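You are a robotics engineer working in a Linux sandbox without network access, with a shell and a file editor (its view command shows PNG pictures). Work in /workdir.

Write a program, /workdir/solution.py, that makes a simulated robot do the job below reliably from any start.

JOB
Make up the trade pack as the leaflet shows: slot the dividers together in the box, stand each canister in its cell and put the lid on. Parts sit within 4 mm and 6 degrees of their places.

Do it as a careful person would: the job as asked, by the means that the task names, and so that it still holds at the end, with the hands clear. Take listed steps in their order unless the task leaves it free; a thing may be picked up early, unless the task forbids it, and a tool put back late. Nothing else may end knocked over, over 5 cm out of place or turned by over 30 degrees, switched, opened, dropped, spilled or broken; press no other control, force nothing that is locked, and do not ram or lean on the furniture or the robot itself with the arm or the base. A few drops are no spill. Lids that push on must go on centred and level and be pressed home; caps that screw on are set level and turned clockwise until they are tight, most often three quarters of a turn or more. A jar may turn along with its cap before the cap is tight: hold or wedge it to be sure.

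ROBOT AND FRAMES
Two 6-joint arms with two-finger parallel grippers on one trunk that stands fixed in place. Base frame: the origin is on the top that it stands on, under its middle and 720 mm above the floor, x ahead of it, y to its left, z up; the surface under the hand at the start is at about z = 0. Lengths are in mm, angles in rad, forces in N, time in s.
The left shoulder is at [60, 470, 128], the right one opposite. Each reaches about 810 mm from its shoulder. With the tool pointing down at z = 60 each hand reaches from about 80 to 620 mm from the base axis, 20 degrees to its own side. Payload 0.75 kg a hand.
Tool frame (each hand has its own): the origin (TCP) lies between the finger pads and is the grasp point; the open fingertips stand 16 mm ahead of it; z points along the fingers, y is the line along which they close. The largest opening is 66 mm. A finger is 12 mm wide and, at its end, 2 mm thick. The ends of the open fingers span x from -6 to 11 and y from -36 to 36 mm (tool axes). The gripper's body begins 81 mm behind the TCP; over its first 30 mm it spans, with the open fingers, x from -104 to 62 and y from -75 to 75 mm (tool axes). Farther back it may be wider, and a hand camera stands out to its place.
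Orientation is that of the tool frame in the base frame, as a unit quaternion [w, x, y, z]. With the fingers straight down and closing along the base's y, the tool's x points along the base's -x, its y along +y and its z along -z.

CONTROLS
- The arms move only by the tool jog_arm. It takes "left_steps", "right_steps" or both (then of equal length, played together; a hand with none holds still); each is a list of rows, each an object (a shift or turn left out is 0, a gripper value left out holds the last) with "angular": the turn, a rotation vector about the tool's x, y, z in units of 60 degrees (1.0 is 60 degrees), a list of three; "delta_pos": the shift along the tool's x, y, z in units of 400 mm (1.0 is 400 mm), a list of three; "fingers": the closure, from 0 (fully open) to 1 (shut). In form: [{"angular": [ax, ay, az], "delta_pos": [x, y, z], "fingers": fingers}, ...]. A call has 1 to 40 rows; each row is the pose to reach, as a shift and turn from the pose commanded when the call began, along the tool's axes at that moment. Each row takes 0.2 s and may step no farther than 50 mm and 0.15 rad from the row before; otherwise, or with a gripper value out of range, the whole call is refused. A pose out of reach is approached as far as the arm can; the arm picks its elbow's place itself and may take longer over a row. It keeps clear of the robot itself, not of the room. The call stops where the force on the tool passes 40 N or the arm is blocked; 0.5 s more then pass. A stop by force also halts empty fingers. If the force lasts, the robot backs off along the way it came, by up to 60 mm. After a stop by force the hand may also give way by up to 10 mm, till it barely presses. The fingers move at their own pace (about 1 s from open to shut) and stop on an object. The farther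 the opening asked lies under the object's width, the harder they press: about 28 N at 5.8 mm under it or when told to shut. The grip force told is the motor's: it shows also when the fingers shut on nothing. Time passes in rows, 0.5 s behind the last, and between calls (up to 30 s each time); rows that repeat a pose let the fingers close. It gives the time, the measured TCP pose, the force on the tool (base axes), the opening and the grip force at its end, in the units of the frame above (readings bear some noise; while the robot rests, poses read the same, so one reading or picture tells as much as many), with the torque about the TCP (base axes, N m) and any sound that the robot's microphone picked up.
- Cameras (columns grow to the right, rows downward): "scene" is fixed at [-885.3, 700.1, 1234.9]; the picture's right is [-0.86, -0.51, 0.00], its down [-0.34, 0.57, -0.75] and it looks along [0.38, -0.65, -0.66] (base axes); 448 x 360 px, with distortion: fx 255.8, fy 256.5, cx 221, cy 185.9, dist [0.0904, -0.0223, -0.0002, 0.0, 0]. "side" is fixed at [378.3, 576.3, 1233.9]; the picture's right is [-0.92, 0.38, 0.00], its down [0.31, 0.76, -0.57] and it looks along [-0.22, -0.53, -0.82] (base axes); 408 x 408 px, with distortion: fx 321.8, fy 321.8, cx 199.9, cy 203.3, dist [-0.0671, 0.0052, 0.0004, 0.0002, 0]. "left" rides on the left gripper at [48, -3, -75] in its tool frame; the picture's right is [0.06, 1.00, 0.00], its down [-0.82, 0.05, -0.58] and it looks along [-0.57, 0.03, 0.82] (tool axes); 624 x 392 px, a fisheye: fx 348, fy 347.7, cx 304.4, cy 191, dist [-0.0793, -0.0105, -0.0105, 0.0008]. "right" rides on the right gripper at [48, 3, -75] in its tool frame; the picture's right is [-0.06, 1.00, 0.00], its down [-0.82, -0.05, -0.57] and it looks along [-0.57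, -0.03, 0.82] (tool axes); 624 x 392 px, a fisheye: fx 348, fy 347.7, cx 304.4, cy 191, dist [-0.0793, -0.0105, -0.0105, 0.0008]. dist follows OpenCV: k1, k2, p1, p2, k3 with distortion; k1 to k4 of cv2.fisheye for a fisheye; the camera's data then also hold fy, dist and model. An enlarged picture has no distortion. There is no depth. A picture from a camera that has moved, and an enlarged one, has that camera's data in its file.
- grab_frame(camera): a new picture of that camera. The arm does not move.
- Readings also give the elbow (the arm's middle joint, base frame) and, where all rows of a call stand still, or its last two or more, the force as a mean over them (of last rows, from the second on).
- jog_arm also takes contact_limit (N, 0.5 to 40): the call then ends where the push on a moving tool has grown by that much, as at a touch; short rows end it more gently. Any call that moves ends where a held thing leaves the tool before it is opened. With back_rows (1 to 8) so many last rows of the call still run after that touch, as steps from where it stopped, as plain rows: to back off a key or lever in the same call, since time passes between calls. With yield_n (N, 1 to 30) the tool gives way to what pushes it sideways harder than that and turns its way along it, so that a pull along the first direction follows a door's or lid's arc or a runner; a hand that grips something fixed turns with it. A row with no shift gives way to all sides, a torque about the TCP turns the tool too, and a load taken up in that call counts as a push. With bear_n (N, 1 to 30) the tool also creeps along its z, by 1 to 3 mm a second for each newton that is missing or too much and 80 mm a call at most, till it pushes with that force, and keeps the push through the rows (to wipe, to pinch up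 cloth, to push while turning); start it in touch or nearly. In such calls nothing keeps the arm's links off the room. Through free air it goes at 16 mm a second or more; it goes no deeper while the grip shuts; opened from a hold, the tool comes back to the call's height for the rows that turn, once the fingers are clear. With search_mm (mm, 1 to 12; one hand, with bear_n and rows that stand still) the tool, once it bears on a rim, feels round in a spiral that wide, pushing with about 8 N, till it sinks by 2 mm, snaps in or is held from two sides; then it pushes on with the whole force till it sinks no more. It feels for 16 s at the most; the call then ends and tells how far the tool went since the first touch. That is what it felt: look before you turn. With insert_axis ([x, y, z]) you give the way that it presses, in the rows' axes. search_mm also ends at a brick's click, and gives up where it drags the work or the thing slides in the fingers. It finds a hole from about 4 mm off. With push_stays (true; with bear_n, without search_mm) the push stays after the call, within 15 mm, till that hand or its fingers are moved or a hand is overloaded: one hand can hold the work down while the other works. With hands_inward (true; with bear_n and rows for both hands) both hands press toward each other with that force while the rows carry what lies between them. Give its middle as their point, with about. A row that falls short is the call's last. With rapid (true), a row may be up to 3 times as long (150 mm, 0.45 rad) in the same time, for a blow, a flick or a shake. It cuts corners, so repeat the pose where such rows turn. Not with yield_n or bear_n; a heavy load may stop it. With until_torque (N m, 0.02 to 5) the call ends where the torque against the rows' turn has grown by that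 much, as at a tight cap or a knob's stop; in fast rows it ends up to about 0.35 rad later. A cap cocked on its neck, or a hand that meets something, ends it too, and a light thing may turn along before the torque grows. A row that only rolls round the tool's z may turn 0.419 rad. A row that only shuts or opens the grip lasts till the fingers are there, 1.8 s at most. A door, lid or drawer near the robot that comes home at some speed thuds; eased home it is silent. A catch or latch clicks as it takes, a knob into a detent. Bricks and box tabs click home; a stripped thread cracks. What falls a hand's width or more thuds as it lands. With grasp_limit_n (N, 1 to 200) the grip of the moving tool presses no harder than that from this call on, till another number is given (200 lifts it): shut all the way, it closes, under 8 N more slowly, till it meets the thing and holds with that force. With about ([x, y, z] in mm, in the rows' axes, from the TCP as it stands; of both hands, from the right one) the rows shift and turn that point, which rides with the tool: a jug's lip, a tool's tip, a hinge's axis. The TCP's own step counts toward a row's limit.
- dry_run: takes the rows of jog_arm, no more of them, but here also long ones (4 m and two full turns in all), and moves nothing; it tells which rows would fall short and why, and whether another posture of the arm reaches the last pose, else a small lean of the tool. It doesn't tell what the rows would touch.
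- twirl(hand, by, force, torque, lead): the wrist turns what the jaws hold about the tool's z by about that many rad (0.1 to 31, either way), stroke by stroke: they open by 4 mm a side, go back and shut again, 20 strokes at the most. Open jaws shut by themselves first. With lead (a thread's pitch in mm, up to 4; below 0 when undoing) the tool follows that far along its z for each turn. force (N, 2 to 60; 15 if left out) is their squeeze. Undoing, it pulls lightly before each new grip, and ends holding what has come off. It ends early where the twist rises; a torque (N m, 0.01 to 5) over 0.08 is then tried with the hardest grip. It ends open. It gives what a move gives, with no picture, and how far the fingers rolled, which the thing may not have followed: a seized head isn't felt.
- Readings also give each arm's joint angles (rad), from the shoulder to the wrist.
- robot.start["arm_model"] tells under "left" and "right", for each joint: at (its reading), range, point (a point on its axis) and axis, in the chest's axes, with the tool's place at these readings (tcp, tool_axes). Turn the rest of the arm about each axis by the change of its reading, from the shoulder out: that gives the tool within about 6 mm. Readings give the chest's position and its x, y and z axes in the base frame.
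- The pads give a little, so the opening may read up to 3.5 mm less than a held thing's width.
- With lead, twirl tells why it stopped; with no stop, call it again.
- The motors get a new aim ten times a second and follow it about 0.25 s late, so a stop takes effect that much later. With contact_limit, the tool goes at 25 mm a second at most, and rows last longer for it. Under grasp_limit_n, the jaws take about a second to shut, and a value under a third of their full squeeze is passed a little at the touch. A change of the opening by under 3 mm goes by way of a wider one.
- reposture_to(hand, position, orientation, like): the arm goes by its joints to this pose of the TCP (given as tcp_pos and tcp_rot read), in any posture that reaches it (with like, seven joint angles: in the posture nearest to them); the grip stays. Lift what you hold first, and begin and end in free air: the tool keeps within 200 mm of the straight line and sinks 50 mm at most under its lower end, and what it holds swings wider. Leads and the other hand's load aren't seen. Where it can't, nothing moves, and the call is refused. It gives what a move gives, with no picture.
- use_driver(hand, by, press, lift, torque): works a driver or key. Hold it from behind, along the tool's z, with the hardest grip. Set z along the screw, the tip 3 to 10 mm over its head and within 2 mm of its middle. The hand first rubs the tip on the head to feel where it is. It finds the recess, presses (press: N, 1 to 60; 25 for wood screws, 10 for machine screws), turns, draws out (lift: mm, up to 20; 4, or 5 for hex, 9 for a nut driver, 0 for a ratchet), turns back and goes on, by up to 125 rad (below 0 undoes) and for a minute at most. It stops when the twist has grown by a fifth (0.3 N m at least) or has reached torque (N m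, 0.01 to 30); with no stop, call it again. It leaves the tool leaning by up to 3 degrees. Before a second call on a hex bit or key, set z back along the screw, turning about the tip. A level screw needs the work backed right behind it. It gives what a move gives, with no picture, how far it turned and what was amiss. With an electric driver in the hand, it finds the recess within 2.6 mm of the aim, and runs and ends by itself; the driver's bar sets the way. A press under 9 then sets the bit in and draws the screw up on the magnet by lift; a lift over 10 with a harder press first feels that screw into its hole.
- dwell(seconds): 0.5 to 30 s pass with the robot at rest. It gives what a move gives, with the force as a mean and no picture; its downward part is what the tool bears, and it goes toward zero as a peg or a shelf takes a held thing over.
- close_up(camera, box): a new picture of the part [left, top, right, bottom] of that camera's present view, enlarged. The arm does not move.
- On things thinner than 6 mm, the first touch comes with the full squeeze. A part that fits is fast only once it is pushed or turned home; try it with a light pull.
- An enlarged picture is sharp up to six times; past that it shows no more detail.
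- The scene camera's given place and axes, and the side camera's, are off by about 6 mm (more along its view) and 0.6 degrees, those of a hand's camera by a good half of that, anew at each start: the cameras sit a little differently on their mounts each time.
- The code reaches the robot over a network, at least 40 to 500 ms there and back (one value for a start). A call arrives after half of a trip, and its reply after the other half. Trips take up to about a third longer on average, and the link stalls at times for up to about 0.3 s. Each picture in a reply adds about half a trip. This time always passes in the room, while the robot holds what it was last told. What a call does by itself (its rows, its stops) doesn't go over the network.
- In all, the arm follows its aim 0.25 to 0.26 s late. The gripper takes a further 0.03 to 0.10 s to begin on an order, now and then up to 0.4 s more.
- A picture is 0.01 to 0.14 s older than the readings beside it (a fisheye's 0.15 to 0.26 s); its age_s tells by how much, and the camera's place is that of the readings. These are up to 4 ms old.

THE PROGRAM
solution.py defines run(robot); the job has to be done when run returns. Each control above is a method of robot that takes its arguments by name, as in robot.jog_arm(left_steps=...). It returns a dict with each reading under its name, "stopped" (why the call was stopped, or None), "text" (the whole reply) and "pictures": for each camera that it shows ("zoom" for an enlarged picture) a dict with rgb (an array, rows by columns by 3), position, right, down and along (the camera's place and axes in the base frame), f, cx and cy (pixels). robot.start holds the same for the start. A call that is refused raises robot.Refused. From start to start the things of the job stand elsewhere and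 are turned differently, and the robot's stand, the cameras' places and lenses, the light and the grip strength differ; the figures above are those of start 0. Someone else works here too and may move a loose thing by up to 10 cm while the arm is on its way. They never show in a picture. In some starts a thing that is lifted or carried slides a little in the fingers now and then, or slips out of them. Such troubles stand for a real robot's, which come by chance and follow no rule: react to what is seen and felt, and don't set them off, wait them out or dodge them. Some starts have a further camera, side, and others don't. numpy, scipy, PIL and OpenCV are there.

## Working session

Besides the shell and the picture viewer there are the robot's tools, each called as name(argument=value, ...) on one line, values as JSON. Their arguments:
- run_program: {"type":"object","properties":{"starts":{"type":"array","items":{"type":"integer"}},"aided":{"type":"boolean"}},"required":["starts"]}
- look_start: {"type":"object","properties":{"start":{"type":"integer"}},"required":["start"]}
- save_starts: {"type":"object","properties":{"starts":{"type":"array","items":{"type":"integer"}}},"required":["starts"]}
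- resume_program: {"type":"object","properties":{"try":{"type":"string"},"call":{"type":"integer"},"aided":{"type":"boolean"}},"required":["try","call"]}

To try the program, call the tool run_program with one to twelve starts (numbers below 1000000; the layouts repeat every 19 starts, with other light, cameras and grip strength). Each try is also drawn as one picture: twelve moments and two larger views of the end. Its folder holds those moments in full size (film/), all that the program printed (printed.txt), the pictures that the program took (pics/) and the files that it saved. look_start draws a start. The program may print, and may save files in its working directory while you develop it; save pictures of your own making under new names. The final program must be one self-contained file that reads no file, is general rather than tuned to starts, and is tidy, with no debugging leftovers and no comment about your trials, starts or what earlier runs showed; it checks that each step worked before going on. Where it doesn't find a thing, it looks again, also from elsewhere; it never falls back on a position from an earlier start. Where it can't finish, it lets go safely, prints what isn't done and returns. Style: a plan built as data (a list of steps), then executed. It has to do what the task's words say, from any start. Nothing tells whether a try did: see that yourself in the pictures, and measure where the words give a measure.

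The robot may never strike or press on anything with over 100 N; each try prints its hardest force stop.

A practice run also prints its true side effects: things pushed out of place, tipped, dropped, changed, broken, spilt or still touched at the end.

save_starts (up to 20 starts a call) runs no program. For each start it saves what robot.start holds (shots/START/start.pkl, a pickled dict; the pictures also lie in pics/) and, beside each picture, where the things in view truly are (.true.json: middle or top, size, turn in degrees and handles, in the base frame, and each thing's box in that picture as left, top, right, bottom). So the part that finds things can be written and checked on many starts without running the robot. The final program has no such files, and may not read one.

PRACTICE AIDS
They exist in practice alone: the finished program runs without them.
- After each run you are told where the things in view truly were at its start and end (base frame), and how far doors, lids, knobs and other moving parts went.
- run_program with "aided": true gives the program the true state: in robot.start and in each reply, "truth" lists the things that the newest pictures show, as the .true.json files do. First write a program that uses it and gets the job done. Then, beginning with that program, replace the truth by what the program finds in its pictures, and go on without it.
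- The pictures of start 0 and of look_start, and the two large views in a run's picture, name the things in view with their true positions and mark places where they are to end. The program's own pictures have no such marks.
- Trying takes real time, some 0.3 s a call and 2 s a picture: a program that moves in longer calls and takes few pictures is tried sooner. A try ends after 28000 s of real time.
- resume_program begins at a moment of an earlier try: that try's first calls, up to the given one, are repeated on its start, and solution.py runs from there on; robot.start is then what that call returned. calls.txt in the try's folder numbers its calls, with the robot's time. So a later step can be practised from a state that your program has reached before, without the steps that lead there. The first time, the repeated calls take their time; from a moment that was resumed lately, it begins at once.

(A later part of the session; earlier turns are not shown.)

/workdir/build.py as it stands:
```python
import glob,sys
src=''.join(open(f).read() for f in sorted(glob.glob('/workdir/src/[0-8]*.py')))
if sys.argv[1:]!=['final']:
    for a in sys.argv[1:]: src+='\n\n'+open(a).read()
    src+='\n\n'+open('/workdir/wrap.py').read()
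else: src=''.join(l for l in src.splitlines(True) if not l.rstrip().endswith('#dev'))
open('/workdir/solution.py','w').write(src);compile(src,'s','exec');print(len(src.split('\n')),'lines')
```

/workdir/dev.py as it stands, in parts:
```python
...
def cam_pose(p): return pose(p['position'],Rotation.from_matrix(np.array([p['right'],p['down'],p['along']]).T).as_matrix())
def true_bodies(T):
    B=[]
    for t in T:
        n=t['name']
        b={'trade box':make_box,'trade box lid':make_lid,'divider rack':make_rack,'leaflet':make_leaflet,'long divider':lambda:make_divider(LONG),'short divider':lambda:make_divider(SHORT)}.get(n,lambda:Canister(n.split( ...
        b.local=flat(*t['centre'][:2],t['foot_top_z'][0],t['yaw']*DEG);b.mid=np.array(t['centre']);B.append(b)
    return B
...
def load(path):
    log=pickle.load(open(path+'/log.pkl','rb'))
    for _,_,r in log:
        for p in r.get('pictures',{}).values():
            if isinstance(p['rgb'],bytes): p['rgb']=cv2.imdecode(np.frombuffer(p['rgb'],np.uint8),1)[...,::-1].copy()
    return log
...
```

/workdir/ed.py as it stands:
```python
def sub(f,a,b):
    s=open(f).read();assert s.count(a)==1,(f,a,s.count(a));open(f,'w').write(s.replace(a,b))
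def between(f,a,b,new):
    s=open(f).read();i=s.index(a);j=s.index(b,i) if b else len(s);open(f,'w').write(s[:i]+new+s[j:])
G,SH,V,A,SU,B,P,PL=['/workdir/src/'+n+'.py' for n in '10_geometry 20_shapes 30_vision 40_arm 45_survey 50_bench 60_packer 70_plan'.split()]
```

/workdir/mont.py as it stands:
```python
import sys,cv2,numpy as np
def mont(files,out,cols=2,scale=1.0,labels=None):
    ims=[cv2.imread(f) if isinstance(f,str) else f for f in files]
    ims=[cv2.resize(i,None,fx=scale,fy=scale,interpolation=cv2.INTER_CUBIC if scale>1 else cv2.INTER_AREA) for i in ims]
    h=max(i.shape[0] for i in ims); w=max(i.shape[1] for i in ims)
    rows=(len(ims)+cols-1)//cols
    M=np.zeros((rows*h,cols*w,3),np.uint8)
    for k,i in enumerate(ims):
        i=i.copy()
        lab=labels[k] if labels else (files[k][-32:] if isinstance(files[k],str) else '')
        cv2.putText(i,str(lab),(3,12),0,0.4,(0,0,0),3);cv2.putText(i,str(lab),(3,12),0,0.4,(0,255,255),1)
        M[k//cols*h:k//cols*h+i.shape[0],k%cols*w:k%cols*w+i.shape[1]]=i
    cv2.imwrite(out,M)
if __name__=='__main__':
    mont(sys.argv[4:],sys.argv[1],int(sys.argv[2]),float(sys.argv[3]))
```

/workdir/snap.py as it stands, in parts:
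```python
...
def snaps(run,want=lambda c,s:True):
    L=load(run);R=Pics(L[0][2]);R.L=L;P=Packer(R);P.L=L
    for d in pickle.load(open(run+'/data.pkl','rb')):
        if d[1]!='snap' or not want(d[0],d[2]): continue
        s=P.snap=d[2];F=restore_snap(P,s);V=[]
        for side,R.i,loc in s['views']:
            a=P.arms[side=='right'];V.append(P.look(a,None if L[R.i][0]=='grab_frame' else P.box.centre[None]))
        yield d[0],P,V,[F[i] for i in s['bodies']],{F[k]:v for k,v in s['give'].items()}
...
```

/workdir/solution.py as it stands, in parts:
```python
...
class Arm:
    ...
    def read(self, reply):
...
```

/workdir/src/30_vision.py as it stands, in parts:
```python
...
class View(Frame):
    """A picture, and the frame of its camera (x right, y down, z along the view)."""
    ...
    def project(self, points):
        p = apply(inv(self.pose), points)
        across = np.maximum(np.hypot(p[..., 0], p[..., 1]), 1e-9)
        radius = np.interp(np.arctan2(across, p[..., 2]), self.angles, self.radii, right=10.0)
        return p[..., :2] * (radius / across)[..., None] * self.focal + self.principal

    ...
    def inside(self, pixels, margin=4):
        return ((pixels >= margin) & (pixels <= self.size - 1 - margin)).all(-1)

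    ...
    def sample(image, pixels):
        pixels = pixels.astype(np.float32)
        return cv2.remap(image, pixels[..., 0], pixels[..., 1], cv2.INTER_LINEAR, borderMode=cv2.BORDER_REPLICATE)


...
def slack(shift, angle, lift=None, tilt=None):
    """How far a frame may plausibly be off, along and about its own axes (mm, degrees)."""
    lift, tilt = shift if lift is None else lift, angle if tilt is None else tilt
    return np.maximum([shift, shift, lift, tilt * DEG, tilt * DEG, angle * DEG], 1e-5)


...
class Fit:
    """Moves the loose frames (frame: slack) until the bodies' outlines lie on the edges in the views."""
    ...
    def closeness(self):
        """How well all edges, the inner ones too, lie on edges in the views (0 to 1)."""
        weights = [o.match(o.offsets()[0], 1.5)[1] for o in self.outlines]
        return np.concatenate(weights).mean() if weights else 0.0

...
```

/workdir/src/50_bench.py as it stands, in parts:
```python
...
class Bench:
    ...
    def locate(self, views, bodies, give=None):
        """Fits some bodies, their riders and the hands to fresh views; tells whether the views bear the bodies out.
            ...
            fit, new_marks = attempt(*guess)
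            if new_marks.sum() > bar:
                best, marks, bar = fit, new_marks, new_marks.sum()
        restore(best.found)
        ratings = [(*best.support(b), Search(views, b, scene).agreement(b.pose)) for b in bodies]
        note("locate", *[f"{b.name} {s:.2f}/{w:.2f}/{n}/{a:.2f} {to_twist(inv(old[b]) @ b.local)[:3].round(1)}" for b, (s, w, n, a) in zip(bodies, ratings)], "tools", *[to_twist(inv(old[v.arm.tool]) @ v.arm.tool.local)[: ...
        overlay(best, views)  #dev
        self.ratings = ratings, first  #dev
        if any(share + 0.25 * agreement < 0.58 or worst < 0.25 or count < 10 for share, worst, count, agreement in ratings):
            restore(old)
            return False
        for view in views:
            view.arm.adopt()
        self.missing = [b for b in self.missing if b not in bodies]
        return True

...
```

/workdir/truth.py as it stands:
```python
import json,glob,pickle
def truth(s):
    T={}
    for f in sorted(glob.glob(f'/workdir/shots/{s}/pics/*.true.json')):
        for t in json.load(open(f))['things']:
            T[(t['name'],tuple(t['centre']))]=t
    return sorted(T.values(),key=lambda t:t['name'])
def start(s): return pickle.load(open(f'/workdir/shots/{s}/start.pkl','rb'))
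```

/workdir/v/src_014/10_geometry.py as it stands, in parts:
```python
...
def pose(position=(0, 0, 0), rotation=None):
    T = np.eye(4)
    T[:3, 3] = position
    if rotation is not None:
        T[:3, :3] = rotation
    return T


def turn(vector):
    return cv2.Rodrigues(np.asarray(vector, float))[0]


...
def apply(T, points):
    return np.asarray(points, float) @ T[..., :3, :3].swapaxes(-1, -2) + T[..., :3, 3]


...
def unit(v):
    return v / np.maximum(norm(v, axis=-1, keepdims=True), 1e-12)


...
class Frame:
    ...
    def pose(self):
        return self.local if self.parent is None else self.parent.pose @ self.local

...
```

run_program(starts=[0,1,2,3,4,5,10,12], aided=true)

```text
start 0: the program ran to its end; ended at 882 s after 417 calls; force stops 0; side effects: none; picture: runs/015_start0/film.png
truly, at the start (base frame, mm): trade box middle [158.0, 101.0, 29.0], turned 93.0 degrees; long divider middle [457.0, 257.0, 40.0], turned -108.0 degrees; short divider middle [414.0, 271.0, 40.0], turned -108.0 degrees; short divider middle [371.0, 284.0, 40.0], turned -108.0 degrees; red canister middle [327.0, -140.0, 47.0], turned 7.0 degrees; red canister middle [388.0, -221.0, 47.0], turned -35.0 degrees; yellow canister middle [450.0, -240.0, 47.0], turned 0.0 degrees; yellow canister middle [112.0, -269.0, 47.0], turned 16.0 degrees; blue canister middle [554.0, -165.0, 47.0], turned -80.0 degrees; blue canister middle [246.0, -233.0, 47.0], turned 27.0 degrees; trade box lid middle [394.0, 23.0, 42.0], turned -144.0 degrees; divider rack middle [414.0, 271.0, 12.0], turned -108.0 degrees; leaflet middle [614.0, 134.0, 133.0], turned -89.0 degrees
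truly, at the end (base frame, mm): trade box middle [170.0, 15.0, 29.0], turned 93.0 degrees; long divider middle [170.0, 16.0, 38.0], turned -87.0 degrees; short divider middle [169.0, 38.0, 38.0], turned 3.0 degrees; short divider middle [171.0, -6.0, 38.0], turned 3.0 degrees; red canister middle [145.0, 60.0, 51.0], turned 178.0 degrees; red canister middle [194.0, -28.0, 51.0], turned -17.0 degrees; yellow canister middle [147.0, 15.0, 51.0], turned 124.0 degrees; yellow canister middle [193.0, 17.0, 51.0], turned -8.0 degrees; blue canister middle [150.0, -29.0, 51.0], turned -58.0 degrees; blue canister middle [191.0, 62.0, 51.0], turned 30.0 degrees; trade box lid middle [170.0, 15.0, 85.0], turned 93.0 degrees; divider rack middle [412.0, 271.0, 12.0], turned -108.0 degrees
Setback (first yellow canister in its cell): it slipped out of the fingers.
Setback (first red canister in its cell): it slipped out of the fingers.
The trade pack is made up.
real 816 s cpu 139 s

start 1: the program ran to its end; ended at 765 s after 407 calls; force stops 0; side effects: none; picture: runs/015_start1/film.png
truly, at the start (base frame, mm): trade box middle [436.0, -72.0, 29.0], turned 91.0 degrees; long divider middle [405.0, 186.0, 40.0], turned -94.0 degrees; short divider middle [360.0, 189.0, 40.0], turned -94.0 degrees; short divider middle [315.0, 192.0, 40.0], turned -94.0 degrees; red canister middle [213.0, -49.0, 47.0], turned 105.0 degrees; red canister middle [331.0, -282.0, 47.0], turned 104.0 degrees; yellow canister middle [278.0, -101.0, 47.0], turned -122.0 degrees; yellow canister middle [326.0, 16.0, 47.0], turned 19.0 degrees; blue canister middle [444.0, -411.0, 47.0], turned -27.0 degrees; blue canister middle [180.0, -358.0, 47.0], turned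 -128.0 degrees; trade box lid middle [592.0, -210.0, 42.0], turned 103.0 degrees; divider rack middle [360.0, 189.0, 12.0], turned -94.0 degrees; leaflet middle [623.0, 153.0, 133.0], turned -87.0 degrees
truly, at the end (base frame, mm): trade box middle [172.0, 38.0, 29.0], turned 52.0 degrees; long divider middle [172.0, 38.0, 38.0], turned -128.0 degrees; short divider middle [159.0, 20.0, 38.0], turned -38.0 degrees; short divider middle [186.0, 55.0, 38.0], turned -38.0 degrees; red canister middle [183.0, 88.0, 51.0], turned 96.0 degrees; red canister middle [163.0, -11.0, 51.0], turned 170.0 degrees; yellow canister middle [189.0, 25.0, 51.0], turned -174.0 degrees; yellow canister middle [155.0, 52.0, 51.0], turned -9.0 degrees; blue canister middle [129.0, 16.0, 51.0], turned 54.0 degrees; blue canister middle [217.0, 60.0, 51.0], turned -102.0 degrees; trade box lid middle [172.0, 38.0, 85.0], turned 52.0 degrees; divider rack middle [361.0, 189.0, 12.0], turned -94.0 degrees
Setback (first yellow canister in its cell): it slipped out of the fingers.
Setback (first blue canister in its cell): it slipped out of the fingers.
The trade pack is made up.
real 779 s cpu 145 s

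start 2: the program ran to its end; ended at 648 s after 358 calls; force stops 0; side effects: none; picture: runs/015_start2/film.png
truly, at the start (base frame, mm): trade box middle [249.0, -75.0, 29.0], turned -79.0 degrees; long divider middle [346.0, 132.0, 40.0], turned -101.0 degrees; short divider middle [302.0, 140.0, 40.0], turned -101.0 degrees; short divider middle [258.0, 148.0, 40.0], turned -101.0 degrees; red canister middle [67.0, -208.0, 47.0], turned -83.0 degrees; red canister middle [40.0, -306.0, 47.0], turned -110.0 degrees; yellow canister middle [355.0, -234.0, 47.0], turned 120.0 degrees; yellow canister middle [-28.0, -347.0, 47.0], turned -124.0 degrees; blue canister middle [176.0, -246.0, 47.0], turned 144.0 degrees; blue canister middle [518.0, -277.0, 47.0], turned 156.0 degrees; trade box lid middle [268.0, -452.0, 42.0], turned 96.0 degrees; divider rack middle [302.0, 140.0, 12.0], turned -101.0 degrees
truly, at the end (base frame, mm): trade box middle [180.0, -21.0, 29.0], turned -79.0 degrees; long divider middle [179.0, -21.0, 38.0], turned -79.0 degrees; short divider middle [184.0, -43.0, 38.0], turned 11.0 degrees; short divider middle [175.0, 1.0, 38.0], turned 11.0 degrees; red canister middle [151.0, 21.0, 51.0], turned -108.0 degrees; red canister middle [210.0, -58.0, 51.0], turned -159.0 degrees; yellow canister middle [158.0, -25.0, 51.0], turned 139.0 degrees; yellow canister middle [202.0, -16.0, 51.0], turned 172.0 degrees; blue canister middle [167.0, -68.0, 51.0], turned 139.0 degrees; blue canister middle [194.0, 28.0, 51.0], turned 107.0 degrees; trade box lid middle [179.0, -21.0, 85.0], turned -79.0 degrees; divider rack middle [301.0, 140.0, 12.0], turned -101.0 degrees
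Setback (first yellow canister in its cell): it slipped out of the fingers.
Setback (first red canister in its cell): it slipped out of the fingers.
Setback (lid on): it slipped out of the fingers.
The trade pack is made up.
real 646 s cpu 113 s

start 3: the program ran to its end; ended at 567 s after 338 calls; force stops 0; side effects: none; picture: runs/015_start3/film.png
truly, at the start (base frame, mm): trade box middle [212.0, -27.0, 29.0], turned 94.0 degrees; long divider middle [244.0, 201.0, 40.0], turned -66.0 degrees; short divider middle [203.0, 182.0, 40.0], turned -66.0 degrees; short divider middle [162.0, 164.0, 40.0], turned -66.0 degrees; red canister middle [322.0, -23.0, 47.0], turned -70.0 degrees; red canister middle [85.0, -326.0, 47.0], turned -58.0 degrees; yellow canister middle [257.0, -221.0, 47.0], turned -22.0 degrees; yellow canister middle [321.0, -114.0, 47.0], turned -67.0 degrees; blue canister middle [226.0, -319.0, 47.0], turned -173.0 degrees; blue canister middle [180.0, -201.0, 47.0], turned -81.0 degrees; trade box lid middle [399.0, -344.0, 42.0], turned 108.0 degrees; divider rack middle [203.0, 182.0, 12.0], turned -66.0 degrees
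truly, at the end (base frame, mm): trade box middle [213.0, -28.0, 29.0], turned 94.0 degrees; long divider middle [213.0, -28.0, 38.0], turned -86.0 degrees; short divider middle [211.0, -6.0, 38.0], turned 4.0 degrees; short divider middle [215.0, -50.0, 38.0], turned 4.0 degrees; red canister middle [238.0, -71.0, 51.0], turned -79.0 degrees; red canister middle [186.0, 16.0, 51.0], turned -97.0 degrees; yellow canister middle [192.0, -30.0, 51.0], turned 69.0 degrees; yellow canister middle [235.0, -25.0, 51.0], turned -57.0 degrees; blue canister middle [194.0, -75.0, 51.0], turned -168.0 degrees; blue canister middle [232.0, 18.0, 51.0], turned -105.0 degrees; trade box lid middle [212.0, -28.0, 85.0], turned 94.0 degrees; divider rack middle [204.0, 180.0, 12.0], turned -66.0 degrees
Setback (long divider in the box): it slipped out of the fingers.
Setback (first yellow canister in its cell): it slipped out of the fingers.
The trade pack is made up.
real 588 s cpu 101 s

start 4: the program ran to its end; ended at 622 s after 353 calls; force stops 0; side effects: none; picture: runs/015_start4/film.png
truly, at the start (base frame, mm): trade box middle [282.0, 26.0, 29.0], turned -107.0 degrees; long divider middle [324.0, 217.0, 40.0], turned -111.0 degrees; short divider middle [282.0, 232.0, 40.0], turned -111.0 degrees; short divider middle [240.0, 248.0, 40.0], turned -111.0 degrees; red canister middle [152.0, -58.0, 47.0], turned -73.0 degrees; red canister middle [130.0, -355.0, 47.0], turned 175.0 degrees; yellow canister middle [158.0, 91.0, 47.0], turned -76.0 degrees; yellow canister middle [221.0, -247.0, 47.0], turned -142.0 degrees; blue canister middle [388.0, 53.0, 47.0], turned -81.0 degrees; blue canister middle [329.0, -125.0, 47.0], turned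 23.0 degrees; trade box lid middle [381.0, -275.0, 42.0], turned 146.0 degrees; divider rack middle [282.0, 232.0, 12.0], turned -111.0 degrees; leaflet middle [537.0, 136.0, 133.0], turned -88.0 degrees
truly, at the end (base frame, mm): trade box middle [284.0, 25.0, 29.0], turned -107.0 degrees; long divider middle [285.0, 25.0, 38.0], turned -107.0 degrees; short divider middle [291.0, 47.0, 38.0], turned -17.0 degrees; short divider middle [278.0, 3.0, 38.0], turned -17.0 degrees; red canister middle [276.0, 73.0, 51.0], turned -60.0 degrees; red canister middle [293.0, -24.0, 51.0], turned 142.0 degrees; yellow canister middle [263.0, 31.0, 51.0], turned -64.0 degrees; yellow canister middle [306.0, 17.0, 51.0], turned -85.0 degrees; blue canister middle [250.0, -12.0, 51.0], turned -85.0 degrees; blue canister middle [319.0, 63.0, 51.0], turned 5.0 degrees; trade box lid middle [284.0, 25.0, 85.0], turned -106.0 degrees; divider rack middle [285.0, 231.0, 12.0], turned -111.0 degrees; leaflet middle [537.0, 136.0, 133.0], turned -88.0 degrees
Setback (long divider in the box): it slipped out of the fingers.
The trade pack is made up.
real 675 s cpu 129 s

start 5: the program ran to its end; ended at 706 s after 358 calls; force stops 0; side effects: none; picture: runs/015_start5/film.png
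truly, at the start (base frame, mm): trade box middle [218.0, 18.0, 29.0], turned -77.0 degrees; long divider middle [420.0, 174.0, 40.0], turned -83.0 degrees; short divider middle [375.0, 168.0, 40.0], turned -83.0 degrees; short divider middle [331.0, 163.0, 40.0], turned -83.0 degrees; red canister middle [169.0, 143.0, 47.0], turned -64.0 degrees; red canister middle [350.0, -254.0, 47.0], turned -3.0 degrees; yellow canister middle [421.0, -107.0, 47.0], turned 81.0 degrees; yellow canister middle [314.0, -170.0, 47.0], turned 31.0 degrees; blue canister middle [236.0, -214.0, 47.0], turned 111.0 degrees; blue canister middle [122.0, -185.0, 47.0], turned 174.0 degrees; trade box lid middle [523.0, -212.0, 42.0], turned -96.0 degrees; divider rack middle [375.0, 168.0, 12.0], turned -83.0 degrees; leaflet middle [594.0, 160.0, 133.0], turned -90.0 degrees
truly, at the end (base frame, mm): trade box middle [219.0, 18.0, 29.0], turned -76.0 degrees; long divider middle [219.0, 18.0, 38.0], turned -76.0 degrees; short divider middle [214.0, 40.0, 38.0], turned 14.0 degrees; short divider middle [224.0, -4.0, 38.0], turned 14.0 degrees; red canister middle [188.0, 57.0, 51.0], turned -173.0 degrees; red canister middle [251.0, -19.0, 51.0], turned 26.0 degrees; yellow canister middle [198.0, 14.0, 51.0], turned -176.0 degrees; yellow canister middle [242.0, 23.0, 51.0], turned 40.0 degrees; blue canister middle [209.0, -30.0, 51.0], turned 110.0 degrees; blue canister middle [232.0, 68.0, 51.0], turned 159.0 degrees; trade box lid middle [218.0, 17.0, 85.0], turned -76.0 degrees; divider rack middle [375.0, 168.0, 12.0], turned -83.0 degrees
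Setback (first short divider slotted in): it slipped out of the fingers.
Setback (first red canister in its cell): it slipped out of the fingers.
The trade pack is made up.
real 670 s cpu 109 s

start 10: the program ran to its end; ended at 850 s after 379 calls; force stops 0; side effects: none; picture: runs/015_start10/film.png
truly, at the start (base frame, mm): trade box middle [292.0, -18.0, 29.0], turned 27.0 degrees; long divider middle [265.0, 178.0, 40.0], turned -102.0 degrees; short divider middle [221.0, 187.0, 40.0], turned -102.0 degrees; short divider middle [176.0, 196.0, 40.0], turned -102.0 degrees; red canister middle [225.0, -294.0, 47.0], turned 152.0 degrees; red canister middle [130.0, -275.0, 47.0], turned 108.0 degrees; yellow canister middle [152.0, -123.0, 47.0], turned -129.0 degrees; yellow canister middle [168.0, 47.0, 47.0], turned 104.0 degrees; blue canister middle [177.0, -392.0, 47.0], turned -140.0 degrees; blue canister middle [292.0, -179.0, 47.0], turned -30.0 degrees; trade box lid middle [434.0, -325.0, 42.0], turned -123.0 degrees; divider rack middle [221.0, 187.0, 12.0], turned -102.0 degrees; leaflet middle [494.0, 60.0, 133.0], turned -90.0 degrees
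truly, at the end (base frame, mm): trade box middle [297.0, -19.0, 29.0], turned 27.0 degrees; long divider middle [297.0, -19.0, 38.0], turned -153.0 degrees; short divider middle [277.0, -29.0, 38.0], turned -63.0 degrees; short divider middle [317.0, -10.0, 38.0], turned -63.0 degrees; red canister middle [267.0, -59.0, 51.0], turned -178.0 degrees; red canister middle [326.0, 21.0, 51.0], turned 106.0 degrees; yellow canister middle [287.0, 0.0, 51.0], turned -132.0 degrees; yellow canister middle [308.0, -39.0, 51.0], turned 103.0 degrees; blue canister middle [346.0, -18.0, 51.0], turned -8.0 degrees; blue canister middle [246.0, -19.0, 51.0], turned -1.0 degrees; trade box lid middle [297.0, -20.0, 85.0], turned -153.0 degrees; divider rack middle [221.0, 187.0, 12.0], turned -102.0 degrees
Setback (first blue canister in its cell): it slipped out of the fingers.
Setback (first blue canister in its cell): it, or the box, does not show where it should.
Setback (lid on): it slipped out of the fingers.
The trade pack is made up.
real 825 s cpu 149 s

start 12: the program ran to its end; ended at 534 s after 320 calls; force stops 0; side effects: none; picture: runs/015_start12/film.png
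truly, at the start (base frame, mm): trade box middle [264.0, 18.0, 29.0], turned 164.0 degrees; long divider middle [407.0, 213.0, 40.0], turned -94.0 degrees; short divider middle [362.0, 217.0, 40.0], turned -94.0 degrees; short divider middle [317.0, 220.0, 40.0], turned -94.0 degrees; red canister middle [336.0, -135.0, 47.0], turned 29.0 degrees; red canister middle [281.0, -322.0, 47.0], turned 110.0 degrees; yellow canister middle [406.0, -167.0, 47.0], turned 22.0 degrees; yellow canister middle [418.0, -65.0, 47.0], turned 172.0 degrees; blue canister middle [108.0, -148.0, 47.0], turned 6.0 degrees; blue canister middle [393.0, -318.0, 47.0], turned 34.0 degrees; trade box lid middle [549.0, -273.0, 42.0], turned 43.0 degrees; divider rack middle [362.0, 217.0, 12.0], turned -94.0 degrees; leaflet middle [644.0, 60.0, 133.0], turned -90.0 degrees
truly, at the end (base frame, mm): trade box middle [263.0, 17.0, 29.0], turned 165.0 degrees; long divider middle [263.0, 17.0, 38.0], turned -15.0 degrees; short divider middle [241.0, 23.0, 38.0], turned -105.0 degrees; short divider middle [285.0, 11.0, 38.0], turned -105.0 degrees; red canister middle [311.0, 28.0, 51.0], turned 15.0 degrees; red canister middle [214.0, 7.0, 51.0], turned -161.0 degrees; yellow canister middle [256.0, -4.0, 51.0], turned 22.0 degrees; yellow canister middle [267.0, 38.0, 51.0], turned 156.0 degrees; blue canister middle [226.0, 50.0, 51.0], turned -38.0 degrees; blue canister middle [301.0, -18.0, 51.0], turned 35.0 degrees; trade box lid middle [263.0, 16.0, 85.0], turned -16.0 degrees; divider rack middle [362.0, 217.0, 12.0], turned -94.0 degrees
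Setback (first yellow canister in its cell): it slipped out of the fingers.
The trade pack is made up.
real 575 s cpu 103 s
```

```bash
cd /workdir && python3 build.py >/dev/null; for s in 0 1 2 3 4 5 10 12; do echo "-- $s"; grep -v "^\[30\] find" runs/015_start$s/notes.txt | grep "INJECT\|ends\|!!\|lean [4-9][0-9]\|lean 1[0-9][0-9]" | cut -c1-130; done; grep -B1 "does not show" runs/015_start10/notes.txt | cut -c1-200; grep -A2 "INJECT lid" runs/015_start0/notes.txt | cut -c1-170
```

```text
-- 0
[162] INJECT yellow canister [ 113.25 -263.02   65.14]
[245] INJECT red canister [ 302.95 -107.79  179.52]
[246] !! ['heard: thud']
[287] ends [np.float64(0.6350258336297956), np.float64(0.660205761047894)]
[287] == pick red canister right [ 368.33 -114.87   19.  ] lean 75.0 -7.44 150.0
[394] INJECT lid [395.34  26.17  58.51]
-- 1
[38] INJECT box [441.48 -70.66  38.04]
[148] INJECT yellow canister [331.64  17.39  76.21]
[273] INJECT blue canister [ 217.4  -258.59  210.5 ]
[274] !! ['heard: thud']
[313] ends [np.float64(0.6257896802971493), np.float64(0.6616432628903158)]
[313] == pick blue canister right [ 276.72 -290.12   19.  ] lean 60.0 -29.88 -75.0
-- 2
[152] INJECT yellow canister [150.02 -27.13 127.56]
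[208] INJECT red canister [140.91  16.07 123.69]
[326] INJECT lid [ 294.15 -399.53  184.69]
[327] !! ['heard: thud']
-- 3
[38] INJECT long divider [242.74 200.16  41.09]
[140] INJECT yellow canister [ 319.22 -110.45  109.9 ]
[327] INJECT lid [210.68 -25.46  85.11]
-- 4
[38] INJECT long divider [318.85 215.38  66.75]
-- 5
[75] INJECT short divider [227.5   -4.58  77.24]
[181] INJECT red canister [206.32  65.25 193.86]
[232] ends [np.float64(0.6156156848977696), np.float64(0.642643668412232)]
[232] == pick red canister left [ 12.28 224.25  19.  ] lean 60.0 11.88 165.0
-- 10
[267] INJECT blue canister [ 296.5  -180.39  143.15]
[372] INJECT lid [295.39 -28.62 157.81]
-- 12
[138] INJECT yellow canister [273.19  39.34 170.57]
[139] !! ['heard: thud']
[302] locate box 0.82/0.76/354/0.60 [-0.2 -0.6  0. ] blue canister 0.52/0.45/115/0.06 [ 0.4 -0.4  0.1] tools [0.4 0.3 0.2] [-0.1  0.7  0.9] 
[303] TROUBLE it, or the box, does not show where it should
[394] INJECT lid [395.34  26.17  58.51]
[402] locate box 0.91/0.87/176/0.74 [ 2.3 -1.9  0. ] lid 0.85/0.76/247/0.83 [ -0.6  -1.  -14.4] tools [0.4 0.4 1.1] [0.4 0.6 1.6] 
[402]   miss [-6.65  1.88 50.32  0.1   0.09  0.12] F [  4.2 -12.8   2.4] w 4.9
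```

```bash
cd /workdir && export OMP_NUM_THREADS=1 OPENBLAS_NUM_THREADS=1; cat > e8.py <<'EOF'
from ed import *
sub(B,'''        if any(share + 0.25 * agreement < 0.58 or worst < 0.25 or count < 10 for share, worst, count, agreement in ratings):
''','''        if not all(share + 0.25 * max(agreement, 0.5) > 0.55 and worst > 0.25 and count >= 10 and agreement > -0.3
                   for share, worst, count, agreement in ratings):
''')
EOF
python3 e8.py; cat > t22.py <<'EOF'
from snap import *
dev.note=lambda *a:None
I=[]
for run,c0,name in (('0',287,'red'),('1',313,'blue'),('5',232,'red'),('5',0,'yellow')):
    for c,P,V,bodies,give in snaps('runs/015_start'+run,lambda c,s:c>c0 and len(s['views'])==2):
        b=bodies[1]
        if not b.name.startswith(name): continue
        P.locate(V,bodies,give);l=b.local;r=[]
        for b.local in (l@pose((0,0,94),turn((np.pi,0,0))),l): r.append(round(Fit(V,[b],P.scene,{b:slack(3,2)},12).closeness(),3))
        print(run,c,b.name,'upside down / upright',r)
        v=V[0];x,y=np.clip(v.project(b.centre).astype(int),125,499);I.append(v.rgb[y-125:y+125,x-100:x+100,::-1]);break
cv2.imwrite('v/a.png',np.hstack(I).clip(0,255).astype(np.uint8))
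EOF
python3 t22.py
```

```text
0 314 red canister upside down / upright [np.float64(0.46), np.float64(0.562)]
1 340 blue canister upside down / upright [np.float64(0.466), np.float64(0.534)]
5 260 red canister upside down / upright [np.float64(0.503), np.float64(0.612)]
5 128 yellow canister upside down / upright [np.float64(0.541), np.float64(0.629)]
```

View /workdir/v/a.png

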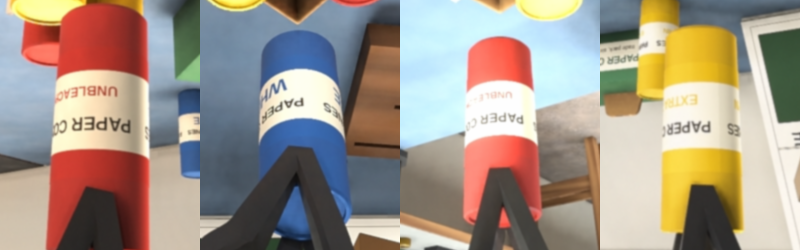

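```bash
cd /workdir && export OMP_NUM_THREADS=1 OPENBLAS_NUM_THREADS=1; cat > t23.py <<'EOF'
from dev import *
I=[]
for s in (10,11,12,13,14,15,16,17,18):
    run=f'runs/013_start{s}' if s!=14 else 'runs/012_start14';L=load(run);lf=[b for b in true_bodies(truth(s)) if b.name=='leaflet'][0]
    u,v=np.meshgrid(np.linspace(-215,215,330),np.linspace(1.02,0,210));Pw=apply(lf.pose,np.stack([u,-96.5+131.5*v,265*v],-1));best=(0,None)
    for name,kw,r in L[1:]:
        for k,p in r.get('pictures',{}).items():
            if k=='zoom': continue
            d=lf.centre-p['position']
            if unit(d)@p['along']<.6: continue
            V=View(p,cam_pose(p));px=V.project(Pw);im=View.sample(V.rgb,px)*V.inside(px)[...,None];sc=(im.min(2)>90).mean()
            if sc>best[0]: best=sc,im
    I.append(best[1] if best[1] is not None else np.zeros((210,330,3)))
cv2.imwrite('v/a.png',np.vstack([np.hstack(I[k:k+3]) for k in (0,3,6)])[...,::-1].clip(0,255).astype(np.uint8))
EOF
python3 t23.py
```

```text
(no output)
```

View /workdir/v/a.png

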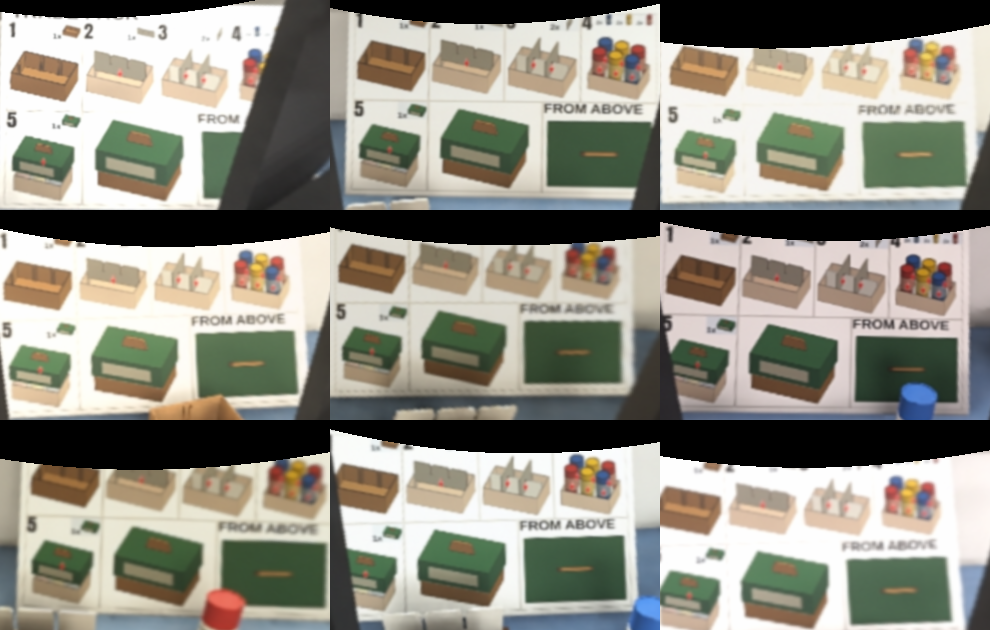

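```bash
cd /workdir; cp -r src v/src_015; python3 build.py final && awk 'length>120' solution.py | wc -l; awk 'length>132' solution.py | wc -l; python3 - <<'EOF'
import ast,re,collections
s=open('/workdir/solution.py').read();t=ast.parse(s)
names=[n.name for n in ast.walk(t) if isinstance(n,(ast.FunctionDef,ast.ClassDef))]+[x.id for n in t.body if isinstance(n,ast.Assign) for x in ast.walk(n.targets[0]) if isinstance(x,ast.Name)]
print('unused',[n for n in names if len(re.findall(r'\b'+n+r'\b',s))<2])
st={n.attr for n in ast.walk(t) if isinstance(n,ast.Attribute) and isinstance(n.ctx,ast.Store)};ld={n.attr for n in ast.walk(t) if isinstance(n,ast.Attribute) and isinstance(n.ctx,ast.Load)}
print('attrs never read',st-ld)
for f in ast.walk(t):
    if isinstance(f,ast.FunctionDef):
        a={n.id for n in ast.walk(f) if isinstance(n,ast.Name) and isinstance(n.ctx,ast.Store)}|{x.arg for x in f.args.args};b={n.id for n in ast.walk(f) if isinstance(n,ast.Name) and isinstance(n.ctx,ast.Load)}
        if a-b-{'_','self'}: print(f.name,a-b-{'_','self'})
print(re.findall(r'.*\b(?:note|record|overlay|snapshot|truth|call_number|open)\(.*',s))
EOF
cat start0/pics/000_scene.json | cut -c1-400; python3 -c "
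import json;d=json.load(open('/workdir/shots/0/pics/000_scene.true.json'));print(type(d), set(k for t in (d if isinstance(d,list) else d.get('things',[])) for k in t))"
```

```text
1733 lines
27
2
unused ['run']
attrs never read {'force'}
edges {'eye'}
tune_camera {'fit'}
passable {'arm'}
[]
{"position": [-885.3, 700.1, 1234.9], "right": [-0.8615, -0.5077, 0.0], "down": [-0.3353, 0.5691, -0.7508], "along": [0.3812, -0.6468, -0.6605], "f": 255.8, "cx": 221.0, "cy": 185.9, "fy": 256.5, "dist": [0.0904, -0.0223, -0.0002, 0.0, 0], "model": "radial", "age_s": 0.128}
<class 'dict'> {'centre', 'tilt', 'size', 'yaw', 'box', 'name', 'foot_top_z'}
```

View /workdir/start0/pics/000_side.png

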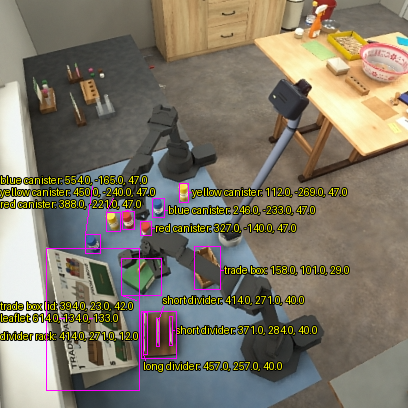

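```bash
cd /workdir && awk 'length>120 {print}' solution.py
```

```text
    return Body("wall", "grey", [block((x, x + 200), (-900, 900), (0, 900)), block((x - 55, x), (-900, 900), (250, 320))])
            weight = np.maximum((areas * sight).sum(2), 0) / distance ** 3 * (view.inside(pixels) & (distance < nearest[cells]))
            score[norm(apply(poses, self.body.middle) - apply(best, self.body.middle), axis=1) < 0.7 * self.body.reach] = 0
        depths = np.array([b.depth(eye, flanks, 0.0 if b is body else b.blur) for b in scene]).reshape(len(scene), 2, -1)
        self.places = steps[3:-3] + np.clip((before - after) / np.minimum(2 * (before + after - 2 * here), -1e-6), -0.5, 0.5)
            outlines = [Outline(v, b, scene, reach) for v in views for b in (bodies if reach == span else [*bodies, *extras])]
        pull = -self.prior_weight * np.concatenate([to_twist(inv(p) @ f.local) for p, f in zip(self.priors, self.frames)])
        """The share of the expected border that was found, the same by its worst direction, and its number of points."""
                                  block((-104, -38), (-25, 25), (-138, -92)), block((26, 62), (-12, 12), (-102, -72))], blur=3.0)
        rows = np.r_[0, np.cumsum(np.maximum(norm(twists[:, :3], axis=1) / step, norm(twists[:, 3:], axis=1) / 0.135) + 1e-9)]
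        pace = np.r_[0.4, 0.8, np.ones(int(np.ceil(rows[-1] - 2.2))), 0.7, 0.3] if rows[-1] > 1.5 else np.ones(int(rows[-1]) + 1)
        """The pose of the rectangle, facing the robot, that hides the table and has table in front and on both sides."""
        return np.concatenate([x[:12] / np.tile(OFFSET_SPREAD, 2), *(m * np.sqrt(np.log1p(m @ m / scale) * scale / (m @ m)) for m in misses)])
        x = least_squares(errors, x, x_scale=np.r_[np.full(12, 0.003), np.tile((1, 1, 0.01), len(bodies))], max_nfev=12).x
SHOVES = [flat(x, y, 0, yaw * DEG) for x, y, yaw in ((14, 0, 0), (-14, 0, 0), (0, 14, 0), (0, -14, 0), (0, 0, 9), (0, 0, -9))]
    """Pairs of a body and where else it may be: shoved along the table, stuck above its seat, or slid in the fingers."""
        return sorted((a for a in self.arms if a.held in (None, part)), key=lambda a: norm(a.kinematics.shoulder - point))
            picture = self.robot.close_up(camera=arm.side, box=np.r_[corner, corner + side].tolist())["pictures"]["zoom"]
        for heading, lean, distance in grid(np.arange(-180, 180, 15) * DEG, np.array([0, 15, 25]) * DEG, (250, 310, 390, 480)):
        crowded = any(self.gap(arm, q, OPEN, (), self.movables) < self.gap(arm, q, OPEN, (), self.movables, True) for q in stops)
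            stops = [arm.solve(T, stretch / 3), arm.solve(backed(T, HOVER), stretch), arm.solve(raised(T, rise), stretch)]
        if not ((handy(None) or self.shift(canister, handy, TO_TURN_ROUND, LYING)) and self.shift(canister, efforts=TO_STAND_UP)):
        in_the_way = [[b for b, near in zip(loose, row) if near] for row in np.transpose([box.gaps(places, b) < 18 for b in loose])]
        costs = [self.overreach(T).sum() + 40 + 45 * len(blockers) + 0.1 * norm((T - now)[:3, 3]) + 8 * abs(yaw_of(inv(now) @ T))
            if all(self.shift(b, lambda T: b.gaps((now @ inv(places[k]) @ T)[None], box)[0] > 32) for b in in_the_way[k]):
            Step("long divider in the box", Packer.fit_part, ("long divider", (0, 0, FLOOR, 0), ((76, 3), (61, 1), (40, 3))))]
                             (f"{colour} canister", (side * column * CELL, side * CELL, FLOOR, 45), ((108, 3), (75, 1.3), (50, 4)))))
```

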